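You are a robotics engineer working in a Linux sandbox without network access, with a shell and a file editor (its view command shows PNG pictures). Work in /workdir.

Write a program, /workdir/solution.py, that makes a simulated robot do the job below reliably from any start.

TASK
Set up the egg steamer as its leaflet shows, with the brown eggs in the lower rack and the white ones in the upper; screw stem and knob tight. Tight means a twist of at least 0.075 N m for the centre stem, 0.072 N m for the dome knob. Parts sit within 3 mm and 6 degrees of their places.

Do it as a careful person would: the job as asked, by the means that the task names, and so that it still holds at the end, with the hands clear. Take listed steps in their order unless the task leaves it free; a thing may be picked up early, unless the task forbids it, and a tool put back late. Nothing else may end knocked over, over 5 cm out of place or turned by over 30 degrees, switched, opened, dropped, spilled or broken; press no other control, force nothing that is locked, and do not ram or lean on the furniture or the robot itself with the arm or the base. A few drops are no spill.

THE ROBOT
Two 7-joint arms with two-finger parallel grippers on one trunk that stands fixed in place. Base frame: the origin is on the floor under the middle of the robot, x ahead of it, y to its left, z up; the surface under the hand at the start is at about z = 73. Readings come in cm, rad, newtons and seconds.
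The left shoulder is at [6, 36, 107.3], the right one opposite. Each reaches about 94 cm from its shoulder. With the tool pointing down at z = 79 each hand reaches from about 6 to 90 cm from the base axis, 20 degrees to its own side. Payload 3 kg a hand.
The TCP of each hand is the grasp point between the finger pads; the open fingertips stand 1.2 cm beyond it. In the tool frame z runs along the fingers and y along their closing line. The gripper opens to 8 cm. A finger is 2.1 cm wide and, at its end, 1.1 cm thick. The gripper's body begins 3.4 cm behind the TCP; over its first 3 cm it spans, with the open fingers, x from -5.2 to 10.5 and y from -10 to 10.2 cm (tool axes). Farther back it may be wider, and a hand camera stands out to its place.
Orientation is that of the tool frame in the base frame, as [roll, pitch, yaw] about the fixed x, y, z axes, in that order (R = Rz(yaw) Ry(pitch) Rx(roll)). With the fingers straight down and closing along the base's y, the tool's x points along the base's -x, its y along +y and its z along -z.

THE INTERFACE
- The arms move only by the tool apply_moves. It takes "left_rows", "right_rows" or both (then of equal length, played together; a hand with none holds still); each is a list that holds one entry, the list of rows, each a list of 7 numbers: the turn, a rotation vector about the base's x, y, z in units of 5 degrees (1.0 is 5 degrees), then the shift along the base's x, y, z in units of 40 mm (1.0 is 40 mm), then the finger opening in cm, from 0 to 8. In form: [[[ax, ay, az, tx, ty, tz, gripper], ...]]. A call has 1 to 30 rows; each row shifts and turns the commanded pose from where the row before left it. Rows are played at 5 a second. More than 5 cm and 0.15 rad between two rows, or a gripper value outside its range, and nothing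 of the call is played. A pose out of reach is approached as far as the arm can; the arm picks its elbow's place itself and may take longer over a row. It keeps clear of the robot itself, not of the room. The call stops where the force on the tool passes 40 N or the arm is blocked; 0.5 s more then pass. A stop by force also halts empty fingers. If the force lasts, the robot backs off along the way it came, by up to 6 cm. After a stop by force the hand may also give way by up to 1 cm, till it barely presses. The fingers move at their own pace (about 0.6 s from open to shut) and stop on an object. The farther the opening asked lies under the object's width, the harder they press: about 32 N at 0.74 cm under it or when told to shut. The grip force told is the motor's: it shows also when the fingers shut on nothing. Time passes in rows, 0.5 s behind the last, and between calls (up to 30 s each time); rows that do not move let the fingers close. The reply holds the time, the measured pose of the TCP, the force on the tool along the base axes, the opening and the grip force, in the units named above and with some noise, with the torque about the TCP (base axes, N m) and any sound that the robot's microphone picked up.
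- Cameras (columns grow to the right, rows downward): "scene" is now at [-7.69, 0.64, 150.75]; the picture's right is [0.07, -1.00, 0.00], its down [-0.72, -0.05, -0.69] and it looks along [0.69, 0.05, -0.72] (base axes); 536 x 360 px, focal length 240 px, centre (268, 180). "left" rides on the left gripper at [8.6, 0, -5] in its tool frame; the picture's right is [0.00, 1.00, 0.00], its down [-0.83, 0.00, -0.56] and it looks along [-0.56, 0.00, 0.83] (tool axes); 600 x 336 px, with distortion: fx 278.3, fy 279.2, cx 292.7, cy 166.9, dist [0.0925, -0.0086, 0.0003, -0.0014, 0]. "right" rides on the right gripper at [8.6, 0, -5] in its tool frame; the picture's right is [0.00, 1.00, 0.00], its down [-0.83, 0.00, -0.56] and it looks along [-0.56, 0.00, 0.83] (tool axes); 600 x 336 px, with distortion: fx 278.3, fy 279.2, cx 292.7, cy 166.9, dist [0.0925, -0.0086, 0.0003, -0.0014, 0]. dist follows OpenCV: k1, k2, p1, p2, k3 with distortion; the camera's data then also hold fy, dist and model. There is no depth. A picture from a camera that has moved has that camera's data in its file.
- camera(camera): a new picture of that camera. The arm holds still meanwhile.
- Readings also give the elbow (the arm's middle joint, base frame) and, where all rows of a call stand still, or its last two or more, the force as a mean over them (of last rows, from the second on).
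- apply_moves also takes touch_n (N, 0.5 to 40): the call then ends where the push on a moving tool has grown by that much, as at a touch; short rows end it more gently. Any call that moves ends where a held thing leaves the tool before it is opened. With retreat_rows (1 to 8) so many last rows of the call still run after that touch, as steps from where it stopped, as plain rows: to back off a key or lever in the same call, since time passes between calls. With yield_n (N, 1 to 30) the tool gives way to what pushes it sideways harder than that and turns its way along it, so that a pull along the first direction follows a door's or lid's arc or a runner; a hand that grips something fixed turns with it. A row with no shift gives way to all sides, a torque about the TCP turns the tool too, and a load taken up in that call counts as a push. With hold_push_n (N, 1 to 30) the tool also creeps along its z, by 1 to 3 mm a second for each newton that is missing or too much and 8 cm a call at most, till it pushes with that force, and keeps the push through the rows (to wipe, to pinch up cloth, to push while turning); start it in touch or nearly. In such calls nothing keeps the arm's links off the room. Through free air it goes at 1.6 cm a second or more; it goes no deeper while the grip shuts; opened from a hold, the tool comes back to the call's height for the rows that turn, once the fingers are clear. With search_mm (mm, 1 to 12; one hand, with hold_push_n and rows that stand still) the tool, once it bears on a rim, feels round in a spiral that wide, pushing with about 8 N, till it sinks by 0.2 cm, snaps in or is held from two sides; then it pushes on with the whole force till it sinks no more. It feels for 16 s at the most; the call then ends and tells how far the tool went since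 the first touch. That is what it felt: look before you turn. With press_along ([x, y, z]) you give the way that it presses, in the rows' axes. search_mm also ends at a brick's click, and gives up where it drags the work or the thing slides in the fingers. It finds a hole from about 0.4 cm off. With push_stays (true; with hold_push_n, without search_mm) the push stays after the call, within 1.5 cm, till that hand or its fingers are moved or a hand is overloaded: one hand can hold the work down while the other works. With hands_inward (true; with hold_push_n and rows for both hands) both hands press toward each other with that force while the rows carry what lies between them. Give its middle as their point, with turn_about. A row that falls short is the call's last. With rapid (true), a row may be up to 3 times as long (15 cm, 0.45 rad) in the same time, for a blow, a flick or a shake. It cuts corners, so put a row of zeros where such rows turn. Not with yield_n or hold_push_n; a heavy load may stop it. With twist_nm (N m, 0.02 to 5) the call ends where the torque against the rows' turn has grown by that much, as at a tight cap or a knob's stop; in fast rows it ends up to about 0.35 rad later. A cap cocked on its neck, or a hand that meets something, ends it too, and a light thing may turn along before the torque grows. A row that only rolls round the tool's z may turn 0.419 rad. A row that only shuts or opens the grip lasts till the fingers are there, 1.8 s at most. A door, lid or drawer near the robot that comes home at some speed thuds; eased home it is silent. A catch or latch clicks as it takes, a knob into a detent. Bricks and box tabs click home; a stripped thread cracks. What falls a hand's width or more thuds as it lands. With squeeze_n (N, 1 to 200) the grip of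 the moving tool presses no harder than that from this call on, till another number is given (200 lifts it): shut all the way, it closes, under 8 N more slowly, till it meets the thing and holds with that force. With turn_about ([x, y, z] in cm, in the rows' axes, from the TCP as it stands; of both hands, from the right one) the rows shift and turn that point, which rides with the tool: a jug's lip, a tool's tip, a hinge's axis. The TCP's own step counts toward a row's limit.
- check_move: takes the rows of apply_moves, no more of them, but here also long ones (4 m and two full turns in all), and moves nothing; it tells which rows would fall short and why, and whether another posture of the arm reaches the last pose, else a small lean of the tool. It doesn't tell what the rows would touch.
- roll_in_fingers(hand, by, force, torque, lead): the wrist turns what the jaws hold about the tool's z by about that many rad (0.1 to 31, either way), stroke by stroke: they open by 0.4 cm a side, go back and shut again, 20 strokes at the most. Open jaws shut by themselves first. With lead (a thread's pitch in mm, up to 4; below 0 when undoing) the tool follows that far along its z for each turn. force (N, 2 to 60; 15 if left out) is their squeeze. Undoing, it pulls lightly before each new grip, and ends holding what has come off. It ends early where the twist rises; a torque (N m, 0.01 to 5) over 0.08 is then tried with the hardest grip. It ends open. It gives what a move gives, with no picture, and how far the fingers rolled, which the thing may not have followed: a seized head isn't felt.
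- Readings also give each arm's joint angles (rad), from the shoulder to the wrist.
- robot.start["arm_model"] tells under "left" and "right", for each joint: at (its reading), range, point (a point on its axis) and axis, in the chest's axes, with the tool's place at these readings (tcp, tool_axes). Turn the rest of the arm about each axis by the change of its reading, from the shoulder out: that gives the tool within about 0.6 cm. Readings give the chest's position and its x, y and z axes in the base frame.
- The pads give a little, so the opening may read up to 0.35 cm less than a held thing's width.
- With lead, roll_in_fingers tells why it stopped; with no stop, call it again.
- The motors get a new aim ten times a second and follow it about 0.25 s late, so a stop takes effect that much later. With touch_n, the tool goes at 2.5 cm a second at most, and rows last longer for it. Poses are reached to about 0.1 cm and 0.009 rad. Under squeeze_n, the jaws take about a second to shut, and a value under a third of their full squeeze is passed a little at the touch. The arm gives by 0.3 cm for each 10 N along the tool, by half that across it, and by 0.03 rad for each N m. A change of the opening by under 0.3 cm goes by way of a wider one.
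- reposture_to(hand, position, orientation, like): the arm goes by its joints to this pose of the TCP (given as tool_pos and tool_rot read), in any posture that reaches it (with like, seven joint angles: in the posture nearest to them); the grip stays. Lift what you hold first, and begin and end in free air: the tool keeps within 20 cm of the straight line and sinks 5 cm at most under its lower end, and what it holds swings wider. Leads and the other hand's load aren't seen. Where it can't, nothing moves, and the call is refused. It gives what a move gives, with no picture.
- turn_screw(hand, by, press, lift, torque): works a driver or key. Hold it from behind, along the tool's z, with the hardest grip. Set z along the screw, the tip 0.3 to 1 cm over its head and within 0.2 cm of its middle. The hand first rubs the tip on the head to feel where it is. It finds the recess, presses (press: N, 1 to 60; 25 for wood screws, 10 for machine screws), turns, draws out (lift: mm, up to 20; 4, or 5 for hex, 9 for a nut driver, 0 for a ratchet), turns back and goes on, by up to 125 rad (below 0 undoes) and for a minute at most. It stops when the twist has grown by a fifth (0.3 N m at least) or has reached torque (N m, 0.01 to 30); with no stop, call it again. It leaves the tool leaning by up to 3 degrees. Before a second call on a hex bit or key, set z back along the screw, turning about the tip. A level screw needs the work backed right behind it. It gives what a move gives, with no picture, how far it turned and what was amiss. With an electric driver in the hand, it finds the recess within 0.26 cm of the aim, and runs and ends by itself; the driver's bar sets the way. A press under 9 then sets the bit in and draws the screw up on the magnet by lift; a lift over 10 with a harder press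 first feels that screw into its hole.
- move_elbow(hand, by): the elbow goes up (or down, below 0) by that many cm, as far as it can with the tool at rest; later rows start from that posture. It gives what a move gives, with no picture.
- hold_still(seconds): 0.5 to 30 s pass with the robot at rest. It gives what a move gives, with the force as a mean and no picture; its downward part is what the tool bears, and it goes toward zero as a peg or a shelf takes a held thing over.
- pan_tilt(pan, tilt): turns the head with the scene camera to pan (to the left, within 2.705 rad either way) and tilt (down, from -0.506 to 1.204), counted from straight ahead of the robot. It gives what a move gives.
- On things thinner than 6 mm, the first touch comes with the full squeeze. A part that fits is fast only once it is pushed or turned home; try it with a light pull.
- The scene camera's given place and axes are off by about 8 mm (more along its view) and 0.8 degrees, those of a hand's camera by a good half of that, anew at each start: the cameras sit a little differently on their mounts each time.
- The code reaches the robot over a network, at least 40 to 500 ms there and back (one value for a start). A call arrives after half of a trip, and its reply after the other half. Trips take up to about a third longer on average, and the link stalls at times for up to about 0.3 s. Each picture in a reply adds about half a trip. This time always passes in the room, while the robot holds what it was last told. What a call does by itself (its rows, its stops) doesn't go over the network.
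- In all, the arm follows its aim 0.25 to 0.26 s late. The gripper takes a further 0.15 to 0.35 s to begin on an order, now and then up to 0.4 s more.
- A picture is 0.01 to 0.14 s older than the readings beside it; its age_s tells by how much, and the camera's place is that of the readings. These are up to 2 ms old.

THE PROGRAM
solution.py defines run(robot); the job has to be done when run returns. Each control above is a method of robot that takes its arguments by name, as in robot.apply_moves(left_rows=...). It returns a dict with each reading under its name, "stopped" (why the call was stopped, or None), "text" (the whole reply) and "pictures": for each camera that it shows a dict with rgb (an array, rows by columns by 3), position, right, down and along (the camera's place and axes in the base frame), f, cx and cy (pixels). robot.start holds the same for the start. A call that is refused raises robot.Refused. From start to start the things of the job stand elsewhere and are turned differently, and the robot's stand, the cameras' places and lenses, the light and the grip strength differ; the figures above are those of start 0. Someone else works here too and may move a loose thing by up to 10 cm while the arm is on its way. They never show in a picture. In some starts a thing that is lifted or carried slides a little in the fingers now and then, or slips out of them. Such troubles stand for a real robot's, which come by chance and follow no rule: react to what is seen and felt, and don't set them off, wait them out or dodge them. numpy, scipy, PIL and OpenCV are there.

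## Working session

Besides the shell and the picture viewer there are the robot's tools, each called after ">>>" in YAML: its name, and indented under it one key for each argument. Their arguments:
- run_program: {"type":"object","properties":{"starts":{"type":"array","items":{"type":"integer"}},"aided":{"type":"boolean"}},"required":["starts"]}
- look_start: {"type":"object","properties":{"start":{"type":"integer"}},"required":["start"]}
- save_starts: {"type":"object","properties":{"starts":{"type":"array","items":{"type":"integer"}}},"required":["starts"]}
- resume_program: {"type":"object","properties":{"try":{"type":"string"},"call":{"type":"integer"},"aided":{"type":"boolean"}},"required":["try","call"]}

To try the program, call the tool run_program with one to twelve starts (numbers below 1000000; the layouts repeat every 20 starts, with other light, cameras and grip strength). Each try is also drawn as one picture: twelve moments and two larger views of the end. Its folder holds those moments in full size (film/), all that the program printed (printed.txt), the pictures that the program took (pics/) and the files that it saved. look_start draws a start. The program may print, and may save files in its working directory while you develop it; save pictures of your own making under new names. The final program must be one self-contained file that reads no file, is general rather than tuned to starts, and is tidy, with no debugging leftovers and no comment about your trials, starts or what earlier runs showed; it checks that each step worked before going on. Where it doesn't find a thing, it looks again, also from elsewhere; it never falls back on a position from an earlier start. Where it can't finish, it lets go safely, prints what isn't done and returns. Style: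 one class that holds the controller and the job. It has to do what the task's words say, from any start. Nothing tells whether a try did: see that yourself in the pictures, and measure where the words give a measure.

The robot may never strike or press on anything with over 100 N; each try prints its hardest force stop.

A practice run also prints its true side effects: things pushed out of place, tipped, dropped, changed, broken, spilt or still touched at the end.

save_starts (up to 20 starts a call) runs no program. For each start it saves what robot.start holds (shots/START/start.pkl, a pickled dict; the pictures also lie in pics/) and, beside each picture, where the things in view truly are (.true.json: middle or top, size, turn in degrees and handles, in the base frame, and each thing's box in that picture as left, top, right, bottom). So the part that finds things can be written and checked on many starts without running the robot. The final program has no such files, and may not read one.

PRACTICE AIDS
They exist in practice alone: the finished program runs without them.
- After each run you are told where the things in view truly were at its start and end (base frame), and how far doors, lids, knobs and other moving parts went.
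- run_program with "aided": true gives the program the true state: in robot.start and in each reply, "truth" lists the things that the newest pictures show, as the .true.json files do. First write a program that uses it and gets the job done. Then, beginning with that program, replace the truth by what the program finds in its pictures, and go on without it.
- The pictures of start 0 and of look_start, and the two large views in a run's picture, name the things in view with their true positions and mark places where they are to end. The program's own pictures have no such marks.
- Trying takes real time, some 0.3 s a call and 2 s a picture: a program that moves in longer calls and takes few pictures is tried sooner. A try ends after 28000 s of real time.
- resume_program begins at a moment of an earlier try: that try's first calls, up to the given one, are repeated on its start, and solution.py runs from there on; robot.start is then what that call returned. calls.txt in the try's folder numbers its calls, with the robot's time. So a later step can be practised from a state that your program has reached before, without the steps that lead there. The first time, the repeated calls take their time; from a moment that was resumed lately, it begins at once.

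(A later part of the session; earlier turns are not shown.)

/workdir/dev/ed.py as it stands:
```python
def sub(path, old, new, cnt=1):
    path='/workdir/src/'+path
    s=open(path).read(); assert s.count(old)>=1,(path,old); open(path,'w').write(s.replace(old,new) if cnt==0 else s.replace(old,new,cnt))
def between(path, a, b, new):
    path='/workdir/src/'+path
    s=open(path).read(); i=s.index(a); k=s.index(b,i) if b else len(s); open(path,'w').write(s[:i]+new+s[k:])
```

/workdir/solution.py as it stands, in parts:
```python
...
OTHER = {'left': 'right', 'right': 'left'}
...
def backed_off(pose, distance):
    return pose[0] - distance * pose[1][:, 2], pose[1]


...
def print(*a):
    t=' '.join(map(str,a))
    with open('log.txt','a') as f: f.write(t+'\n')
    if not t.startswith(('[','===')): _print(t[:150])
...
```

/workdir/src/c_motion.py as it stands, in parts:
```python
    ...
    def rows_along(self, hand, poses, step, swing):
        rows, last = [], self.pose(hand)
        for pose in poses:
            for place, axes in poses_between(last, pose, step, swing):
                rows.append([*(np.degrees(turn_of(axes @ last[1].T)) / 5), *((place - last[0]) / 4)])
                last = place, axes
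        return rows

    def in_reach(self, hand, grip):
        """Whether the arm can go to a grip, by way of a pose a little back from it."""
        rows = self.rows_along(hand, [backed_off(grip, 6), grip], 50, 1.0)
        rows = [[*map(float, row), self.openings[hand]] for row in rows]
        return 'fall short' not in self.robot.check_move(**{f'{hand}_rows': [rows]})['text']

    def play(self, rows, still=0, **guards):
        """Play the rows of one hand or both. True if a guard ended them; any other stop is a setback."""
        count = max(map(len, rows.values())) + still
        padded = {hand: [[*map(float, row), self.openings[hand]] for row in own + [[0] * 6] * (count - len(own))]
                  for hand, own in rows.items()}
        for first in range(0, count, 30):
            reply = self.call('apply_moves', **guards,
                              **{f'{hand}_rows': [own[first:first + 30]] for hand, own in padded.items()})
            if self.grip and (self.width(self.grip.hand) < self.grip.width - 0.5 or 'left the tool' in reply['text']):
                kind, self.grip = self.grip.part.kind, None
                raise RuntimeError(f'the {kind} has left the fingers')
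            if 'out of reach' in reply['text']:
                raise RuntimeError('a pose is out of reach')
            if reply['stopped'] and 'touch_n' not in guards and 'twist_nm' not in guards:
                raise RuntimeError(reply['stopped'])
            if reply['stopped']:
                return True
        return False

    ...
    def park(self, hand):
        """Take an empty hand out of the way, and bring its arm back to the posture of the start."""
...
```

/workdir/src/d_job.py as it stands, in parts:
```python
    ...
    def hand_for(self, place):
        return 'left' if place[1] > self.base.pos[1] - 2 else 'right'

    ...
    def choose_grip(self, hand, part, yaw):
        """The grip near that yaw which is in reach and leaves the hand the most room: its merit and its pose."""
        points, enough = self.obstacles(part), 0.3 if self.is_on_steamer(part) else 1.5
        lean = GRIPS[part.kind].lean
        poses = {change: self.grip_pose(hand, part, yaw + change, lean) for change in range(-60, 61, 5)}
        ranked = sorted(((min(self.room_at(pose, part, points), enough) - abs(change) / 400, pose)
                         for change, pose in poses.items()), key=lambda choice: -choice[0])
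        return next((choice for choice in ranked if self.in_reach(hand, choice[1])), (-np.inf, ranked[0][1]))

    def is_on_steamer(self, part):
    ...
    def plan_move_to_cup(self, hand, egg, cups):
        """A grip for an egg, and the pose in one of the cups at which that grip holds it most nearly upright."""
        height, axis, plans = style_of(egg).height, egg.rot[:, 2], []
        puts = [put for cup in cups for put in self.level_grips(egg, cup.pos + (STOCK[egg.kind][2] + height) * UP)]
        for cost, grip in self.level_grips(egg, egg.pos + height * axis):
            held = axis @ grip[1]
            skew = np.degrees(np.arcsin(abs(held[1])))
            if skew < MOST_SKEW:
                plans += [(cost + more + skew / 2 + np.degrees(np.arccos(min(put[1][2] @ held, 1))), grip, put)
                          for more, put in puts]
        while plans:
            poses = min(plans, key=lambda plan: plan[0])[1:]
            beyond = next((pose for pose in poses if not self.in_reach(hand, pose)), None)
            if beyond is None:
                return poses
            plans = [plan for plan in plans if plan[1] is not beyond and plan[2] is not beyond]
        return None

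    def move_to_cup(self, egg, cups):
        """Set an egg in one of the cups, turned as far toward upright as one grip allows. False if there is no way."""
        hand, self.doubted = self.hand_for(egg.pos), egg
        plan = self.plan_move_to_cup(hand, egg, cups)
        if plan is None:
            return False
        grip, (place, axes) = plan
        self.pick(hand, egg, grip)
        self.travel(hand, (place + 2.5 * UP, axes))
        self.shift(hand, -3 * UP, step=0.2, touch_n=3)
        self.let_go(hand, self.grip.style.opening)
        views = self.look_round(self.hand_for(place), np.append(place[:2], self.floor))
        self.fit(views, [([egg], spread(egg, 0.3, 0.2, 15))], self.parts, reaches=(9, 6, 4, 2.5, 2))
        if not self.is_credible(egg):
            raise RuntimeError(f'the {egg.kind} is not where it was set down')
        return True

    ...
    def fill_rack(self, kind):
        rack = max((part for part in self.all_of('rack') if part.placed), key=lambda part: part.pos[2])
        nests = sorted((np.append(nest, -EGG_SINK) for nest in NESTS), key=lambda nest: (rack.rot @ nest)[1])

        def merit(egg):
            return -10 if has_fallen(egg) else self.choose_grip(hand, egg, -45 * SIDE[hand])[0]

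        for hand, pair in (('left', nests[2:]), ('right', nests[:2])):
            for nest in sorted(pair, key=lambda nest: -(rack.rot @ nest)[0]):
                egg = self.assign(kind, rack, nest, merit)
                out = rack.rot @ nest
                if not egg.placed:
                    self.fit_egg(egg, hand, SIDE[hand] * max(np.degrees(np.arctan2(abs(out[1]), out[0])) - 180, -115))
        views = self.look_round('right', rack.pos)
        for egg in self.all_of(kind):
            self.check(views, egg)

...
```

>>> run_program:
  starts: [16,15,4,18]
  aided: true

```text
start 16: the program ran to its end; ended at 1625 s after 1206 calls; force stops 0; side effects: none; picture: runs/056_start16/film.png
truly, at the start (base frame, cm): steamer base middle [69.0, 4.5, 77.0], turned -90.0 degrees; egg rack middle [72.4, -28.3, 77.4], turned -90.0 degrees; brown egg middle [53.5, -8.9, 77.4], turned -90.0 degrees; brown egg middle [60.5, -8.9, 77.4], turned -90.0 degrees; brown egg middle [67.5, -8.9, 77.4], turned -90.0 degrees; brown egg middle [74.5, -8.9, 77.4], turned -90.0 degrees; egg rack middle [55.6, -28.3, 77.4], turned -90.0 degrees; white egg middle [53.5, -15.7, 77.4], turned -90.0 degrees; white egg middle [60.5, -15.7, 77.4], turned -90.0 degrees; white egg middle [67.5, -15.7, 77.4], turned -90.0 degrees; white egg middle [74.5, -15.7, 77.4], turned -90.0 degrees; riser ring middle [72.6, 36.0, 77.7], turned -90.0 degrees; steamer dome middle [55.4, 36.0, 78.3], turned -90.0 degrees; centre stem middle [70.0, 19.5, 82.5], turned -90.0 degrees; dome knob middle [59.0, 19.5, 75.2], turned -90.0 degrees; stem holder middle [70.0, 19.5, 75.6], turned -90.0 degrees
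truly, at the end (base frame, cm): steamer base middle [69.0, 4.5, 77.0], turned -90.0 degrees; egg rack middle [69.0, 4.6, 88.8], turned -90.0 degrees; brown egg middle [66.0, 7.6, 80.9], turned -91.0 degrees; brown egg middle [72.0, 7.5, 80.9], turned -166.0 degrees; brown egg middle [71.9, 1.5, 80.9], turned 38.0 degrees; brown egg middle [65.9, 1.6, 80.9], turned 164.0 degrees; egg rack middle [69.0, 4.6, 82.4], turned -91.0 degrees; white egg middle [72.0, 7.6, 87.3], turned 153.0 degrees; white egg middle [66.1, 1.6, 87.3], turned -61.0 degrees; white egg middle [66.0, 7.5, 87.3], turned -86.0 degrees; white egg middle [72.1, 1.6, 87.3], turned -21.0 degrees; riser ring middle [69.1, 4.6, 82.7], turned -61.0 degrees; steamer dome middle [69.1, 4.5, 89.7], turned -90.0 degrees; dome knob middle [69.0, 4.5, 94.9], turned 151.0 degrees; mill top nut middle [75.0, -51.3, 73.8], turned -90.0 degrees; pepper mill head middle [79.5, -45.2, 74.7], turned -90.0 degrees
INJECT brown egg h5 off[-1.3, -1.3]
Setback at "put the brown eggs in": injected
STAND UP brown egg [74.9, -8.8, 77.4] tilt 20 err[-0.0, -0.0, 0.1] T(tilt 22 yaw -10 foot 73.7) v 31
 MOVE brown egg [75.0, -9.0, 77.0] 20 True [75.0, -9.0, 78.0] 2
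STOOD tilt 2 err[-0.0, -0.0, 0.1] T(tilt 0 yaw -56 foot 74.6) v 35
INJECT brown egg h6 off[-2.6, -2.1]
Setback at "put the brown eggs in": injected
INJECT white egg h6 off[1.3, 1.3]
Setback at "put the white eggs in": injected
INJECT white egg h7 off[2.2, 2.2]
Setback at "put the white eggs in": injected
STAND UP white egg [53.2, -16.0, 77.5] tilt 58 err[-0.0, -0.0, 0.1] T(tilt 57 yaw 11 foot 73.4) v 85
 MOVE white egg [53.0, -16.0, 78.0] 58 True [54.0, -16.0, 77.0] 1
STOOD tilt 1 err[0.0, -0.0, 0.1] T(tilt 0 yaw -50 foot 74.6) v 89
STAND UP white egg [64.0, -12.9, 76.8] tilt 62 err[-0.0, -0.2, 0.1] T(tilt 60 yaw 25 foot 72.7) v 95
 MOVE white egg [64.0, -13.0, 77.0] 62 True [61.0, -16.0, 77.0] 15
 MOVE white egg [61.0, -16.0, 77.0] 15 True [67.0, -16.0, 78.0] 2
STOOD tilt 2 err[0.0, -0.0, 0.1] T(tilt 1 yaw 31 foot 74.6) v 103
END 10

start 15: the program ran to its end; ended at 1953 s after 1385 calls; force stops 0; side effects: none; picture: runs/056_start15/film.png
truly, at the start (base frame, cm): steamer base middle [69.1, 3.4, 77.0], turned -90.0 degrees; egg rack middle [72.6, -29.4, 77.4], turned -90.0 degrees; brown egg middle [53.6, -10.1, 77.4], turned -90.0 degrees; brown egg middle [60.6, -10.1, 77.4], turned -90.0 degrees; brown egg middle [67.6, -10.0, 77.4], turned -90.0 degrees; brown egg middle [74.6, -10.0, 77.4], turned -90.0 degrees; egg rack middle [55.8, -29.5, 77.4], turned -90.0 degrees; white egg middle [53.6, -16.9, 77.4], turned -90.0 degrees; white egg middle [60.6, -16.9, 77.4], turned -90.0 degrees; white egg middle [67.6, -16.8, 77.4], turned -90.0 degrees; white egg middle [74.6, -16.8, 77.4], turned -90.0 degrees; riser ring middle [72.6, 34.9, 77.7], turned -90.0 degrees; steamer dome middle [55.4, 34.8, 78.3], turned -90.0 degrees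; centre stem middle [70.1, 18.4, 82.5], turned -90.0 degrees; dome knob middle [59.1, 18.3, 75.2], turned -90.0 degrees; stem holder middle [70.1, 18.4, 75.6], turned -90.0 degrees
truly, at the end (base frame, cm): steamer base middle [69.1, 3.4, 77.0], turned -90.0 degrees; egg rack middle [69.1, 3.4, 88.8], turned -89.0 degrees; brown egg middle [66.0, 0.4, 80.9], turned 135.0 degrees; brown egg middle [72.0, 0.4, 80.9], turned 35.0 degrees; brown egg middle [72.1, 6.3, 80.9], turned -95.0 degrees; brown egg middle [66.1, 6.4, 80.9], turned -136.0 degrees; egg rack middle [69.1, 3.4, 82.4], turned -91.0 degrees; white egg middle [72.1, 6.5, 87.3], turned 75.0 degrees; white egg middle [66.2, 0.4, 87.3], turned -5.0 degrees; white egg middle [66.1, 6.3, 87.3], turned -92.0 degrees; white egg middle [72.1, 0.4, 87.3], turned -14.0 degrees; riser ring middle [69.1, 3.3, 82.7], turned -60.0 degrees; steamer dome middle [69.1, 3.4, 89.7], turned -90.0 degrees; dome knob middle [69.1, 3.4, 94.9], turned 153.0 degrees; mill top nut middle [75.0, -51.3, 73.8], turned -90.0 degrees; pepper mill head middle [79.5, -45.2, 74.7], turned -90.0 degrees
Setback at "put the lower rack in": the rack comes to rest +0.5 cm off
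INJECT brown egg h5 off[-1.2, -1.2]
Setback at "put the brown eggs in": injected
STAND UP brown egg [75.0, -9.9, 77.3] tilt 25 err[-0.0, 0.0, 0.1] T(tilt 25 yaw -9 foot 73.5) v 34
 MOVE brown egg [75.0, -10.0, 77.0] 25 True [75.0, -10.0, 77.0] 1
STOOD tilt 1 err[0.0, -0.0, 0.1] T(tilt 0 yaw 19 foot 74.6) v 38
INJECT brown egg h7 off[-2.3, -2.2]
Setback at "put the brown eggs in": injected
STAND UP brown egg [67.5, -9.7, 77.5] tilt 8 err[-0.0, 0.0, 0.1] T(tilt 8 yaw 0 foot 74.3) v 42
 MOVE brown egg [67.0, -10.0, 78.0] 8 True [75.0, -10.0, 77.0] 2
STOOD tilt 2 err[-0.0, -0.0, 0.1] T(tilt 0 yaw 95 foot 74.6) v 46
   ! 272 apply_moves ['stopped in row 9 (left hand): the held thing left the tool; the commanded pose is now the measured one']
Setback at "put the brown eggs in": the brown egg has left the fingers
STAND UP brown egg [69.6, -13.5, 77.3] tilt 23 err[-0.0, 0.0, 0.1] T(tilt 26 yaw 16 foot 73.8) v 52
 MOVE brown egg [70.0, -13.0, 77.0] 23 True [68.0, -10.0, 77.0] 5
STOOD tilt 5 err[0.0, 0.0, 0.1] T(tilt 0 yaw 17 foot 74.6) v 56
STAND UP brown egg [53.9, -10.0, 77.2] tilt 36 err[0.0, 0.0, 0.0] T(tilt 37 yaw -7 foot 73.2) v 60
 MOVE brown egg [54.0, -10.0, 77.0] 36 True [53.0, -10.0, 77.0] 10
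 MOVE brown egg [53.0, -10.0, 77.0] 10 True [61.0, -10.0, 77.0] 2
STOOD tilt 2 err[-0.0, -0.1, 0.0] T(tilt 0 yaw -84 foot 74.6) v 68
INJECT white egg h5 off[1.1, 1.1]
Setback at "put the white eggs in": injected
STAND UP white egg [53.4, -17.2, 77.4] tilt 13 err[-0.0, -0.0, 0.1] T(tilt 16 yaw 3 foot 73.8) v 91
 MOVE white egg [53.0, -17.0, 77.0] 13 True [54.0, -17.0, 77.0] 1
STOOD tilt 1 err[-0.0, -0.0, 0.1] T(tilt 0 yaw -58 foot 74.6) v 95
INJECT white egg h6 off[2.7, 2.4]
Setback at "put the white eggs in": injected
STAND UP white egg [57.3, -14.5, 76.8] tilt 64 err[-0.1, -0.1, -0.0] T(tilt 63 yaw -88 foot 72.8) v 99
 MOVE white egg [57.0, -14.0, 77.0] 64 False [57.0, -14.0, 77.0] 64
 MOVE white egg [61.0, -17.0, 77.0] 0 True [75.0, -10.0, 77.0] 3
 MOVE white egg [57.0, -14.0, 77.0] 64 True [53.0, -17.0, 77.0] 1
STOOD tilt 1 err[-0.0, -0.1, 0.1] T(tilt 0 yaw 233 foot 74.6) v 107
Setback at "put the white eggs in": the white egg does not sit well
END 10

start 4: the program ran to its end; ended at 513 s after 521 calls; force stops 0; side effects: none; picture: runs/056_start4/film.png
truly, at the start (base frame, cm): steamer base middle [69.0, 4.5, 77.0], turned -90.0 degrees; egg rack middle [72.4, -28.3, 77.4], turned -90.0 degrees; brown egg middle [53.5, -8.9, 77.4], turned -90.0 degrees; brown egg middle [60.5, -8.9, 77.4], turned -90.0 degrees; brown egg middle [67.5, -8.9, 77.4], turned -90.0 degrees; brown egg middle [74.5, -8.9, 77.4], turned -90.0 degrees; egg rack middle [55.6, -28.3, 77.4], turned -90.0 degrees; white egg middle [53.5, -15.7, 77.4], turned -90.0 degrees; white egg middle [60.5, -15.7, 77.4], turned -90.0 degrees; white egg middle [67.5, -15.7, 77.4], turned -90.0 degrees; white egg middle [74.5, -15.7, 77.4], turned -90.0 degrees;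 riser ring middle [72.6, 36.0, 77.7], turned -90.0 degrees; steamer dome middle [55.4, 36.0, 78.3], turned -90.0 degrees; centre stem middle [70.0, 19.5, 82.5], turned -90.0 degrees; dome knob middle [59.0, 19.5, 75.2], turned -90.0 degrees; stem holder middle [70.0, 19.5, 75.6], turned -90.0 degrees
truly, at the end (base frame, cm): steamer base middle [69.0, 4.5, 77.0], turned -90.0 degrees; egg rack middle [72.4, -28.3, 77.4], turned -90.0 degrees; brown egg middle [53.5, -8.9, 77.4], turned -90.0 degrees; brown egg middle [64.5, -12.0, 76.7], turned -29.0 degrees; brown egg middle [67.5, -8.9, 77.4], turned -90.0 degrees; brown egg middle [74.5, -8.9, 77.4], turned -90.0 degrees; egg rack middle [69.0, 4.5, 82.4], turned -91.0 degrees; white egg middle [53.5, -15.7, 77.4], turned -90.0 degrees; white egg middle [60.4, -16.1, 77.4], turned -92.0 degrees; white egg middle [67.6, -16.1, 77.4], turned -88.0 degrees; white egg middle [74.5, -15.7, 77.4], turned -90.0 degrees; riser ring middle [72.6, 36.0, 77.7], turned -90.0 degrees; steamer dome middle [55.4, 36.0, 78.3], turned -90.0 degrees; centre stem middle [69.0, 4.5, 86.9], turned -90.0 degrees; dome knob middle [59.0, 19.5, 75.2], turned -90.0 degrees; mill top nut middle [75.0, -51.3, 73.8], turned -90.0 degrees
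60.1, -8.5, 77.4] tilt 20 err[-0.1, 0.1, 0.1] T(tilt 21 yaw 6 foot 73.6) v 31
 MOVE brown egg [60.0, -9.0, 77.0] 20 True [60.0, -9.0, 78.0] 2
STOOD tilt 2 err[-0.1, 0.0, 0.1] T(tilt 0 yaw 97 foot 74.6) v 35
INJECT brown egg h6 off[1.6, -2.2]
Setback at "put the brown eggs in": injected
STAND UP brown egg [64.4, -12.0, 76.7] tilt 69 err[-0.1, -0.0, 0.0] T(tilt 68 yaw 61 foot 73.5) v 39
 MOVE brown egg [64.0, -12.0, 77.0] 69 False [64.0, -12.0, 77.0] 69
 MOVE brown egg [67.0, -9.0, 78.0] 0 False [67.0, -9.0, 78.0] 0
Setback at "put the brown eggs in": there is no way to stand the brown egg up
STAND UP brown egg [64.4, -12.0, 76.7] tilt 69 err[-0.1, -0.0, 0.0] T(tilt 68 yaw 61 foot 73.5) v 42
 MOVE brown egg [64.0, -12.0, 77.0] 69 False [64.0, -12.0, 77.0] 69
 MOVE brown egg [67.0, -9.0, 77.0] 1 False [67.0, -9.0, 77.0] 1
Setback at "put the brown eggs in": there is no way to stand the brown egg up
STAND UP brown egg [64.4, -12.0, 76.7] tilt 69 err[-0.1, -0.0, 0.0] T(tilt 68 yaw 61 foot 73.5) v 45
 MOVE brown egg [64.0, -12.0, 77.0] 69 False [64.0, -12.0, 77.0] 69
 MOVE brown egg [67.0, -9.0, 77.0] 3 False [67.0, -9.0, 77.0] 3
Setback at "put the brown eggs in": there is no way to stand the brown egg up
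STAND UP brown egg [64.4, -12.0, 76.7] tilt 69 err[-0.1, -0.0, 0.0] T(tilt 68 yaw 61 foot 73.5) v 48
 MOVE brown egg [64.0, -12.0, 77.0] 69 False [64.0, -12.0, 77.0] 69
 MOVE brown egg [67.0, -9.0, 78.0] 4 False [67.0, -9.0, 78.0] 4
Setback at "put the brown eggs in": there is no way to stand the brown egg up
STAND UP brown egg [64.4, -12.0, 76.7] tilt 69 err[-0.1, -0.0, 0.0] T(tilt 68 yaw 61 foot 73.5) v 51
 MOVE brown egg [64.0, -12.0, 77.0] 69 False [64.0, -12.0, 77.0] 69
 MOVE brown egg [67.0, -9.0, 78.0] 5 False [67.0, -9.0, 78.0] 5
Setback at "put the brown eggs in": there is no way to stand the brown egg up
STAND UP brown egg [64.4, -12.0, 76.7] tilt 69 err[-0.1, -0.0, 0.0] T(tilt 68 yaw 61 foot 73.5) v 54
 MOVE brown egg [64.0, -12.0, 77.0] 69 False [64.0, -12.0, 77.0] 69
 MOVE brown egg [67.0, -9.0, 78.0] 2 False [67.0, -9.0, 78.0] 2
Setback at "put the brown eggs in": there is no way to stand the brown egg up
STAND UP brown egg [64.4, -12.0, 76.7] tilt 69 err[-0.1, -0.0, 0.0] T(tilt 68 yaw 61 foot 73.5) v 57
 MOVE brown egg [64.0, -12.0, 77.0] 69 False [64.0, -12.0, 77.0] 69
 MOVE brown egg [67.0, -9.0, 77.0] 1 False [67.0, -9.0, 77.0] 1
Setback at "put the brown eggs in": there is no way to stand the brown egg up
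GAVE UP put the brown eggs in
END 4

start 18: the program ran to its end; ended at 2357 s after 1466 calls; force stops 0; side effects: none; picture: runs/056_start18/film.png
truly, at the start (base frame, cm): steamer base middle [69.0, 4.5, 77.0], turned -90.0 degrees; egg rack middle [72.4, -28.3, 77.4], turned -90.0 degrees; brown egg middle [53.5, -8.9, 77.4], turned -90.0 degrees; brown egg middle [60.5, -8.9, 77.4], turned -90.0 degrees; brown egg middle [67.5, -8.9, 77.4], turned -90.0 degrees; brown egg middle [74.5, -8.9, 77.4], turned -90.0 degrees; egg rack middle [55.6, -28.3, 77.4], turned -90.0 degrees; white egg middle [53.5, -15.7, 77.4], turned -90.0 degrees; white egg middle [60.5, -15.7, 77.4], turned -90.0 degrees; white egg middle [67.5, -15.7, 77.4], turned -90.0 degrees; white egg middle [74.5, -15.7, 77.4], turned -90.0 degrees; riser ring middle [72.6, 36.0, 77.7], turned -90.0 degrees; steamer dome middle [55.4, 36.0, 78.3], turned -90.0 degrees; centre stem middle [70.0, 19.5, 82.5], turned -90.0 degrees; dome knob middle [59.0, 19.5, 75.2], turned -90.0 degrees; pulp egg holder middle [64.0, -12.3, 75.1], turned -90.0 degrees
truly, at the end (base frame, cm): steamer base middle [69.0, 4.5, 77.0], turned -90.0 degrees; egg rack middle [69.0, 4.6, 88.8], turned -88.0 degrees; brown egg middle [65.9, 7.5, 80.9], turned -86.0 degrees; brown egg middle [71.9, 7.6, 80.9], turned 58.0 degrees; brown egg middle [66.0, 1.5, 80.9], turned -24.0 degrees; brown egg middle [72.0, 1.6, 80.9], turned -69.0 degrees; egg rack middle [68.9, 4.5, 82.4], turned -89.0 degrees; white egg middle [71.9, 7.7, 87.3], turned -41.0 degrees; white egg middle [65.9, 7.5, 87.3], turned -83.0 degrees; white egg middle [72.1, 1.7, 87.3], turned -19.0 degrees; white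 egg middle [66.1, 1.5, 87.3], turned -86.0 degrees; riser ring middle [69.0, 4.6, 82.7], turned -63.0 degrees; steamer dome middle [69.0, 4.5, 89.7], turned -90.0 degrees; dome knob middle [69.0, 4.5, 94.9], turned 151.0 degrees; mill top nut middle [75.0, -51.3, 73.8], turned -90.0 degrees; pepper mill head middle [79.5, -45.2, 74.7], turned -90.0 degrees
n egg h6 off[2.6, -2.4]
Setback at "put the brown eggs in": injected
STAND UP brown egg [65.5, -12.3, 77.2] tilt 30 err[0.1, 0.0, 0.1] T(tilt 34 yaw -14 foot 73.5) v 39
 MOVE brown egg [65.0, -12.0, 77.0] 30 True [60.0, -9.0, 77.0] 29
 MOVE brown egg [60.0, -9.0, 77.0] 29 True [60.0, -9.0, 77.0] 17
 MOVE brown egg [60.0, -9.0, 77.0] 17 True [61.0, -9.0, 77.0] 4
STOOD tilt 4 err[0.0, 0.0, 0.1] T(tilt 3 yaw 227 foot 74.5) v 51
Setback at "put the brown eggs in": the brown egg is not where it was
STAND UP brown egg [67.6, -8.5, 77.5] tilt 70 err[0.1, 0.1, -0.0] T(tilt 71 yaw -47 foot 73.7) v 64
Setback at "put the brown eggs in": the hand met something on its way to the brown egg
STAND UP brown egg [67.5, -8.5, 77.5] tilt 69 err[0.0, 0.1, 0.0] T(tilt 71 yaw -47 foot 73.7) v 68
Setback at "put the brown eggs in": the hand met something on its way to the brown egg
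STAND UP brown egg [67.5, -8.5, 77.5] tilt 68 err[0.0, 0.1, 0.0] T(tilt 71 yaw -47 foot 73.7) v 72
Setback at "put the brown eggs in": the hand met something on its way to the brown egg
STAND UP brown egg [67.6, -8.5, 77.5] tilt 69 err[0.1, 0.1, -0.0] T(tilt 71 yaw -47 foot 73.7) v 76
Setback at "put the brown eggs in": the hand met something on its way to the brown egg
STAND UP brown egg [67.6, -8.5, 77.5] tilt 68 err[0.1, 0.1, -0.0] T(tilt 71 yaw -47 foot 73.7) v 80
 MOVE brown egg [68.0, -9.0, 77.0] 68 True [74.0, -9.0, 77.0] 29
 MOVE brown egg [74.0, -9.0, 77.0] 29 True [74.0, -9.0, 77.0] 19
 MOVE brown egg [74.0, -9.0, 77.0] 19 True [68.0, -9.0, 77.0] 15
 MOVE brown egg [68.0, -9.0, 77.0] 15 True [68.0, -8.0, 77.0] 15
 MOVE brown egg [68.0, -8.0, 77.0] 15 True [75.0, -9.0, 77.0] 2
STOOD tilt 2 err[0.1, 0.0, 0.1] T(tilt 2 yaw 91 foot 74.5) v 100
INJECT white egg h5 off[1.1, 1.1]
Setback at "put the white eggs in": injected
STAND UP white egg [53.3, -15.7, 77.2] tilt 31 err[-0.0, 0.0, 0.1] T(tilt 32 yaw -14 foot 73.4) v 123
 MOVE white egg [53.0, -16.0, 77.0] 31 True [54.0, -16.0, 77.0] 2
STOOD tilt 2 err[0.0, 0.0, 0.1] T(tilt 0 yaw -15 foot 74.6) v 127
INJECT white egg h6 off[2.0, 2.1]
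Setback at "put the white eggs in": injected
STAND UP white egg [58.1, -12.3, 76.9] tilt 49 err[0.0, 0.1, 0.0] T(tilt 51 yaw 14 foot 72.9) v 131
 MOVE white egg [58.0, -12.0, 77.0] 49 True [54.0, -15.0, 77.0] 29
 MOVE white egg [54.0, -15.0, 77.0] 29 True [54.0, -16.0, 77.0] 1
STOOD tilt 1 err[0.0, -0.0, 0.1] T(tilt 0 yaw 114 foot 74.6) v 139
Setback at "put the dome on": the fingers did not shut on the dome
END 10
```

```bash
cd /workdir; for s in 16 15 4 18; do echo S$s $(grep -c "reach no" runs/056_start$s/log.txt); done; grep "reach no\|===\|took" runs/056_start16/log.txt | cut -c1-170 | awk '/reach no/{k=$3" "$4" "$5; if(k==p){n++; last=$0; next} if(n)print "   ...",n,last; p=k;n=0; print; next} {if(n)print "   ...",n,last; n=0;p="";print}' | head -70
```

```text
S16 479
S15 528
S4 250
S18 500
=== survey done at call 18 t 19.6 cpu 25 q [0.4, 0.0, 0.0, 2.4, -0.1, 0.7, 1.0] [-0.0, -0.1, 0.2, 2.5, 0.1, 0.7, -0.3]
[23 v13 t54] took 0.0 stem  p [70.01, 19.61, 87.72] yaw -30 F [-0.2, 0.3, 0.2] Mz 0.0 w 1.27 24.0
=== stem done at call 111 t 215.1 cpu 26 q [0.4, 0.6, 0.1, 1.5, -0.1, 1.1, -0.0] [0.1, 0.1, 0.3, 2.2, 0.5, 0.6, -1.2]
=== orient done at call 114 t 221.1 cpu 26 q [0.5, 0.2, 0.0, 2.3, -0.2, 0.5, 0.5] [-0.2, -0.0, 0.0, 2.3, -0.0, 0.9, -0.2]
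[120 v23 t236] took 0.0 rack  p [55.26, -28.63, 80.31] yaw 46 F [-0.1, -1.5, 0.4] Mz -0.02 w 2.23 24.0
=== rack1 done at call 140 t 278.7 cpu 28 q [0.3, -0.1, -0.2, 2.2, 0.5, 0.8, -1.2] [0.6, 0.6, -0.0, 1.8, 2.4, 0.2, -2.5]
[reach no] left [74.0, -9.0, 78.0] yaw -25 slant 20
   ... 11 [reach no] left [74.0, -9.0, 78.0] yaw 15 slant 20
[reach no] left [75.0, -9.0, 78.0] yaw -85 slant 20
[reach no] left [74.0, -9.0, 78.0] yaw -80 slant 20
[reach no] left [75.0, -9.0, 78.0] yaw -90 slant 20
[reach no] left [74.0, -9.0, 78.0] yaw -40 slant 20
   ... 2 [reach no] left [74.0, -9.0, 78.0] yaw -35 slant 20
[reach no] left [75.0, -9.0, 78.0] yaw -95 slant 20
   ... 2 [reach no] left [75.0, -9.0, 78.0] yaw -100 slant 20
[reach no] left [74.0, -9.0, 78.0] yaw -75 slant 20
   ... 3 [reach no] left [74.0, -9.0, 78.0] yaw -70 slant 20
[reach no] left [60.0, -9.0, 78.0] yaw -35 slant 20
   ... 20 [reach no] left [60.0, -9.0, 78.0] yaw 15 slant 20
[reach no] left [61.0, -9.0, 78.0] yaw -105 slant 20
   ... 3 [reach no] left [61.0, -9.0, 78.0] yaw -100 slant 20
[reach no] left [67.0, -9.0, 78.0] yaw -30 slant 20
   ... 20 [reach no] left [67.0, -9.0, 78.0] yaw -65 slant 20
[reach no] left [68.0, -9.0, 78.0] yaw -105 slant 20
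[reach no] left [67.0, -9.0, 78.0] yaw -90 slant 20
[reach no] left [68.0, -9.0, 78.0] yaw -100 slant 20
   ... 1 [reach no] left [68.0, -9.0, 78.0] yaw -95 slant 20
[reach no] left [53.0, -9.0, 78.0] yaw -45 slant 20
   ... 15 [reach no] left [53.0, -9.0, 78.0] yaw -10 slant 20
[reach no] left [54.0, -9.0, 78.0] yaw -90 slant 20
[reach no] left [53.0, -9.0, 78.0] yaw -5 slant 20
[reach no] left [54.0, -9.0, 78.0] yaw -95 slant 20
[reach no] left [53.0, -9.0, 78.0] yaw 0 slant 20
[reach no] left [54.0, -9.0, 78.0] yaw -100 slant 20
   ... 1 [reach no] left [54.0, -9.0, 78.0] yaw -105 slant 20
[reach no] left [53.0, -9.0, 78.0] yaw 5 slant 20
   ... 2 [reach no] left [53.0, -9.0, 78.0] yaw 15 slant 20
[146 v28 t331] took 0.0 brown egg  p [74.31, -8.75, 78.16] yaw -25 F [0.5, -0.8, 0.7] Mz -0.02 w 4.14 9.1
=== setback150 done at call 150 t 336.9 cpu 30 q [0.8, 1.0, -0.2, 1.2, 0.2, 0.6, 0.1] [0.4, -0.1, -0.6, 2.3, -0.0, 0.9, -0.2]
[reach no] left [60.0, -9.0, 78.0] yaw -40 slant 20
   ... 20 [reach no] left [60.0, -9.0, 78.0] yaw 15 slant 20
[reach no] left [61.0, -9.0, 78.0] yaw -105 slant 20
   ... 3 [reach no] left [61.0, -9.0, 78.0] yaw -100 slant 20
[reach no] left [67.0, -9.0, 78.0] yaw -30 slant 20
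   ... 20 [reach no] left [67.0, -9.0, 78.0] yaw -65 slant 20
[reach no] left [68.0, -9.0, 78.0] yaw -105 slant 20
[reach no] left [67.0, -9.0, 78.0] yaw -90 slant 20
[reach no] left [68.0, -9.0, 78.0] yaw -100 slant 20
   ... 1 [reach no] left [68.0, -9.0, 78.0] yaw -95 slant 20
[reach no] left [53.0, -9.0, 78.0] yaw -45 slant 20
   ... 15 [reach no] left [53.0, -9.0, 78.0] yaw -10 slant 20
[reach no] left [54.0, -9.0, 78.0] yaw -90 slant 20
[reach no] left [53.0, -9.0, 78.0] yaw -5 slant 20
[reach no] left [54.0, -9.0, 78.0] yaw -95 slant 20
[reach no] left [53.0, -9.0, 78.0] yaw 0 slant 20
[reach no] left [54.0, -9.0, 78.0] yaw -100 slant 20
   ... 1 [reach no] left [54.0, -9.0, 78.0] yaw -105 slant 20
[reach no] left [53.0, -9.0, 78.0] yaw 5 slant 20
   ... 2 [reach no] left [53.0, -9.0, 78.0] yaw 15 slant 20
[reach no] right [75.0, -9.0, 78.0] yaw 15 slant 20
   ... 3 [reach no] right [75.0, -9.0, 78.0] yaw 0 slant 25
[167 v32 t406] took 0.0 brown egg  p [74.99, -8.79, 78.29] yaw 15 F [0.2, 0.1, -0.4] Mz 0.04 w 4.14 9.9
[186 v36 t451] took 0.0 brown egg  p [74.38, -8.82, 78.26] yaw -10 F [0.2, 0.8, -0.5] Mz 0.02 w 4.05 9.0
=== setback190 done at call 190 t 456.6 cpu 39 q [0.8, 1.0, -0.2, 1.3, -0.0, 0.6, 0.6] [0.6, -0.1, -0.8, 2.3, -0.1, 0.9, -0.2]
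[reach no] left [60.0, -9.0, 78.0] yaw -40 slant 20
   ... 20 [reach no] left [60.0, -9.0, 78.0] yaw 15 slant 20
[reach no] left [61.0, -9.0, 78.0] yaw -105 slant 20
   ... 3 [reach no] left [61.0, -9.0, 78.0] yaw -100 slant 20
[reach no] left [67.0, -9.0, 78.0] yaw -30 slant 20
   ... 20 [reach no] left [67.0, -9.0, 78.0] yaw 15 slant 20
```

```bash
cd /workdir && grep -v "reach no" runs/056_start15/log.txt | grep -n "comes to rest" -B6 -A7 | cut -c1-200; grep -v "reach no" runs/056_start18/log.txt | grep -n "did not shut" -B3 -A6 | cut -c1-200;  grep -v "reach no" runs/056_start15/log.txt | grep -n "does not sit" -B2 -A7 | cut -c1-150
```

```text
4-[32 v17 t65] load stem d [0.02, -0.01, 0.0] tilt 0.3 yaw 0 sh 0.86/159 err[0.0, 0.0, 0.3] T(tilt 0 yaw 0 foot 80.9) | base [69.15, 3.38, 74.26] 0.79
5-[113 v21 t218] inspect stem True [-0.05, 0.05, 0.18] tilt 0.0 yaw 0 sh 0.82/212 err[-0.0, 0.0, 0.2] T(tilt 0 yaw 0 foot 78.8) | base [69.14, 3.36, 74.27] err[0.0, -0.0, 0.1] T(tilt 0 yaw 0 foot 74.2
6-=== stem done at call 113 t 218.1 cpu 25 q [0.4, 0.6, 0.1, 1.5, -0.1, 1.1, -0.0] [0.0, 0.1, 0.3, 2.2, 0.5, 0.6, -1.2]
7-=== orient done at call 116 t 224.5 cpu 25 q [0.5, 0.2, 0.0, 2.2, -0.2, 0.5, 0.6] [-0.2, -0.0, 0.0, 2.3, 0.0, 0.9, -0.2]
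8-[122 v23 t239] took 0.0 rack  p [55.38, -29.82, 80.23] yaw 46 F [0.2, 0.1, 1.0] Mz -0.01 w 2.27 22.5
9-[127 v25 t248] load rack d [0.01, 0.02, -0.11] tilt 0.1 yaw -1 sh 0.65/1145 err[-0.0, -0.0, -0.0] T(tilt 0 yaw -1 foot 96.8) | base [69.11, 3.36, 74.27] 0.94
10:Setback at "put the lower rack in": the rack comes to rest +0.5 cm off
11-=== setback139 done at call 139 t 281.5 cpu 26 q [0.4, -0.0, -0.2, 2.2, 0.5, 0.8, -1.2] [0.6, 0.7, 0.0, 1.6, 2.4, 0.2, -2.5]
12-[147 v28 t295] load rack d [-0.07, -0.09, -0.62] tilt 0.8 yaw -2 sh 0.67/1150 err[-0.1, 0.0, 0.0] T(tilt 1 yaw -1 foot 96.3) | base [69.11, 3.37, 74.27] 0.94
13-[162 v30 t328] inspect rack True [-0.03, 0.08, -0.06] tilt 0.5 yaw -1 sh 0.72/857 err[-0.0, -0.0, -0.0] T(tilt 0 yaw -1 foot 79.2) | base [69.14, 3.33, 74.25] err[0.0, -0.1, 0.1] T(tilt 0 yaw 0 foo
14-=== rack1 done at call 162 t 328.4 cpu 28 q [0.4, -0.1, -0.2, 2.2, 0.5, 0.8, -1.2] [0.6, 0.6, 0.0, 1.8, 2.4, 0.2, -2.5]
15-[170 v31 t383] took 0.0 brown egg  p [74.36, -9.86, 78.1] yaw -25 F [0.4, 0.8, 0.9] Mz -0.04 w 4.13 8.0
16-INJECT brown egg h5 off[-1.2, -1.2]
17-Setback at "put the brown eggs in": injected
125-[744 v151 t2005] inspect white egg True [-0.04, 0.13, 0.08] tilt 2.2 yaw 70 sh 0.90/143 err[0.0, 0.0, 0.1] T(tilt 2 yaw 73 foot 84.4) | base [69.08, 4.57, 74.27] err[0.1, 0.1, 0.1] T(tilt 0 yaw 0 
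126-[744 v151 t2005] inspect white egg True [-0.04, 0.11, 0.07] tilt 1.7 yaw 16 sh 0.93/124 err[0.1, 0.0, 0.1] T(tilt 2 yaw 50 foot 84.5) | base [69.08, 4.57, 74.27] err[0.1, 0.1, 0.1] T(tilt 0 yaw 0 
127-=== white done at call 744 t 2005.2 cpu 194 q [0.0, -0.0, -0.2, 2.3, -0.0, 0.9, -0.2] [0.9, 0.7, -0.3, 1.2, 0.1, 1.3, 1.5]
128:Setback at "put the dome on": the fingers did not shut on the dome
129-=== setback751 done at call 751 t 2034.0 cpu 195 q [0.1, 0.3, -0.1, 2.4, 0.1, 0.4, -0.6] [0.4, -0.1, -0.6, 2.3, -0.0, 0.9, -0.2]
130-[761 v155 t2052] found dome False [54.56, 29.64, 74.26] tilt 0.0 yaw -0 sh 1.00/127 err[-0.0, 0.0, 0.1] T(tilt 0 yaw 0 foot 74.2) | base [69.08, 4.57, 74.27] err[0.1, 0.1, 0.1] T(tilt 0 yaw 0 foot
131-[768 v156 t2068] took 0.0 dome  p [54.45, 29.67, 82.69] yaw -30 F [0.1, 0.3, -0.1] Mz -0.01 w 2.73 23.0
132-[773 v158 t2077] load dome d [-0.02, -0.0, -0.05] tilt 0.1 yaw -0 sh 0.96/57 err[0.0, -0.0, 0.1] T(tilt 0 yaw 0 foot 97.6) | base [69.05, 4.54, 74.28] 0.73
133-[776 v160 t2083] load dome d [-0.03, 0.01, 0.07] tilt 0.0 yaw -0 sh 0.96/49 err[-0.0, -0.0, 0.0] T(tilt 0 yaw 0 foot 90.7) | base [69.05, 4.52, 74.3] 0.74
134-[787 v162 t2107] inspect dome True [0.01, -0.04, -0.08] tilt 0.0 yaw 0 sh 1.00/74 err[0.1, -0.0, 0.1] T(tilt 0 yaw 0 foot 85.6) | base [69.05, 4.52, 74.31] err[0.0, 0.0, 0.2] T(tilt 0 yaw 0 foot 7
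106-[647 v119 t1597] inspect white egg True [0.15, -0.07, 0.13] tilt 4.4 yaw 75 sh 0.80/143 err[-0.1, -0.1, 0.1] T(tilt 1 yaw 76 foot 84.5) | base [69
107-[647 v119 t1597] inspect white egg False [0.26, -0.28, 0.11] tilt 6.0 yaw -0 sh 0.84/188 err[0.0, -0.0, 0.1] T(tilt 4 yaw -2 foot 84.4) | base [69
108:Setback at "put the white eggs in": the white egg does not sit well
109-=== setback647 done at call 647 t 1596.8 cpu 139 q [-0.2, -0.0, -0.0, 2.3, -0.0, 0.9, -0.2] [1.0, 0.7, -0.5, 1.2, 0.2, 1.3, 1.4]
110-[654 v122 t1620] inspect white egg True [-0.0, -0.01, 0.13] tilt 2.1 yaw -0 sh 0.94/178 err[-0.0, 0.1, 0.2] T(tilt 4 yaw -2 foot 84.4) | base [69.
111-[661 v125 t1639] inspect white egg True [0.15, -0.19, 0.14] tilt 3.5 yaw 85 sh 0.87/188 err[-0.0, -0.1, 0.1] T(tilt 1 yaw 85 foot 84.5) | base [69
112-[661 v125 t1639] inspect white egg True [0.1, -0.04, 0.1] tilt 3.5 yaw 75 sh 0.83/137 err[-0.1, -0.1, 0.1] T(tilt 1 yaw 76 foot 84.5) | base [69.0
113-[661 v125 t1639] inspect white egg True [0.2, -0.23, 0.09] tilt 4.5 yaw -1 sh 0.85/188 err[-0.0, -0.0, 0.1] T(tilt 4 yaw -2 foot 84.4) | base [69.
114-[661 v125 t1639] inspect white egg True [-0.1, 0.02, 0.02] tilt 1.2 yaw -99 sh 0.84/118 err[-0.1, -0.0, 0.1] T(tilt 1 yaw 165 foot 84.5) | base [6
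115-=== white done at call 661 t 1639.3 cpu 153 q [0.0, -0.0, -0.2, 2.3, -0.0, 0.9, -0.2] [1.1, 0.8, -0.7, 1.2, 0.4, 1.3, 1.3]
```

```bash
cd /workdir && python - <<'EOF'
exec(open('dev/ed.py').read())
between('c_motion.py',"    def in_reach(","    def play(",'''    def shortfall(self, hand, grip):
        """Why the arm would fall short on a straight way to a grip; empty if it wouldn't."""
        rows = self.rows_along(hand, [backed_off(grip, 6), grip], 50, 1.0)
        rows = [[*map(float, row), self.openings[hand]] for row in rows]
        return self.robot.check_move(**{f'{hand}_rows': [rows]}).get(f'{hand} hand would fall short', '')

''')
sub('d_job.py',"if not self.in_reach(hand, pose)), None)","if self.shortfall(hand, pose)), None)")
sub('d_job.py',"""        return next((choice for choice in ranked if self.in_reach(hand, choice[1])), (-np.inf, ranked[0][1]))
""","""        return next((choice for choice in ranked if 'stretched' not in self.shortfall(hand, choice[1])),
                    (-np.inf, ranked[0][1]))
""")
sub('d_job.py',"""        hand, self.doubted = self.hand_for(egg.pos), egg
        plan =""","""        hand, self.doubted = self.hand_for(egg.pos), egg
        self.park(OTHER[hand])
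        plan =""")
sub('d_job.py',"""        def merit(egg):
            return -10 if""","""        def merit(egg):
            self.park(OTHER[hand])
            return -10 if""")
EOF
sed -n '/def park/,/def is_twisted/p' src/c_motion.py; grep -n "in_reach" src/*.py; dev/mk.sh final; awk 'length>120{print FILENAME": "FNR}' solution.py; python -m pyflakes solution.py 2>&1 | head
```

```text
    def park(self, hand):
        """Take an empty hand out of the way, and bring its arm back to the posture of the start."""
        pose = np.array([56.0, 46.0 * SIDE[hand], self.floor + 27]), tool_axes(0)
        if np.linalg.norm(self.pose(hand)[0] - pose[0]) > 2:
            self.travel(hand, pose, still=0)
        if self.is_twisted(hand):
            self.call('reposture_to', hand=hand, position=self.readings[f'{hand}_tool_pos'],
                      orientation=self.readings[f'{hand}_tool_rot'], like=self.postures[hand])

    def is_twisted(self, hand):
1518 solution.py
python3.13: No module named pyflakes
```

```bash
cd /workdir && python - <<'EOF'
exec(open('dev/ed.py').read())
sub('d_job.py',"""            self.park(OTHER[hand])
            return -10 if""","""            return -10 if""")
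sub('d_job.py',"""('right', nests[:2])):
""","""('right', nests[:2])):
            if not self.grip:
                self.park(OTHER[hand])
""")
EOF
dev/mk.sh final; awk 'length>120{print FILENAME": "FNR}' solution.py; python - <<'EOF'
import ast,re
s=open('/workdir/solution.py').read(); t=ast.parse(s)
names=[n.name for n in ast.walk(t) if isinstance(n,ast.FunctionDef)]+[x.id for n in t.body if isinstance(n,ast.Assign) for y in n.targets for x in ast.walk(y) if isinstance(x,ast.Name)]
print('unused',[n for n in names if len(re.findall(r'\b'+n+r'\b',s))<2])
meths={n.name for c in t.body if isinstance(c,ast.ClassDef) for n in c.body if isinstance(n,ast.FunctionDef)}
attrs={n.attr for n in ast.walk(t) if isinstance(n,ast.Attribute) and isinstance(n.value,ast.Name) and n.value.id=='self'}
print('attrs',attrs-meths)
EOF
cp solution.py final_057.py
```

```text
1519 solution.py
unused ['__init__']
attrs {'robot', 'spot', 'grip', 'openings', 'chance', 'readings', 'floor', 'mounts', 'wrist_ranges', 'doubted', 'postures', 'sights', 'parts', 'base'}
```

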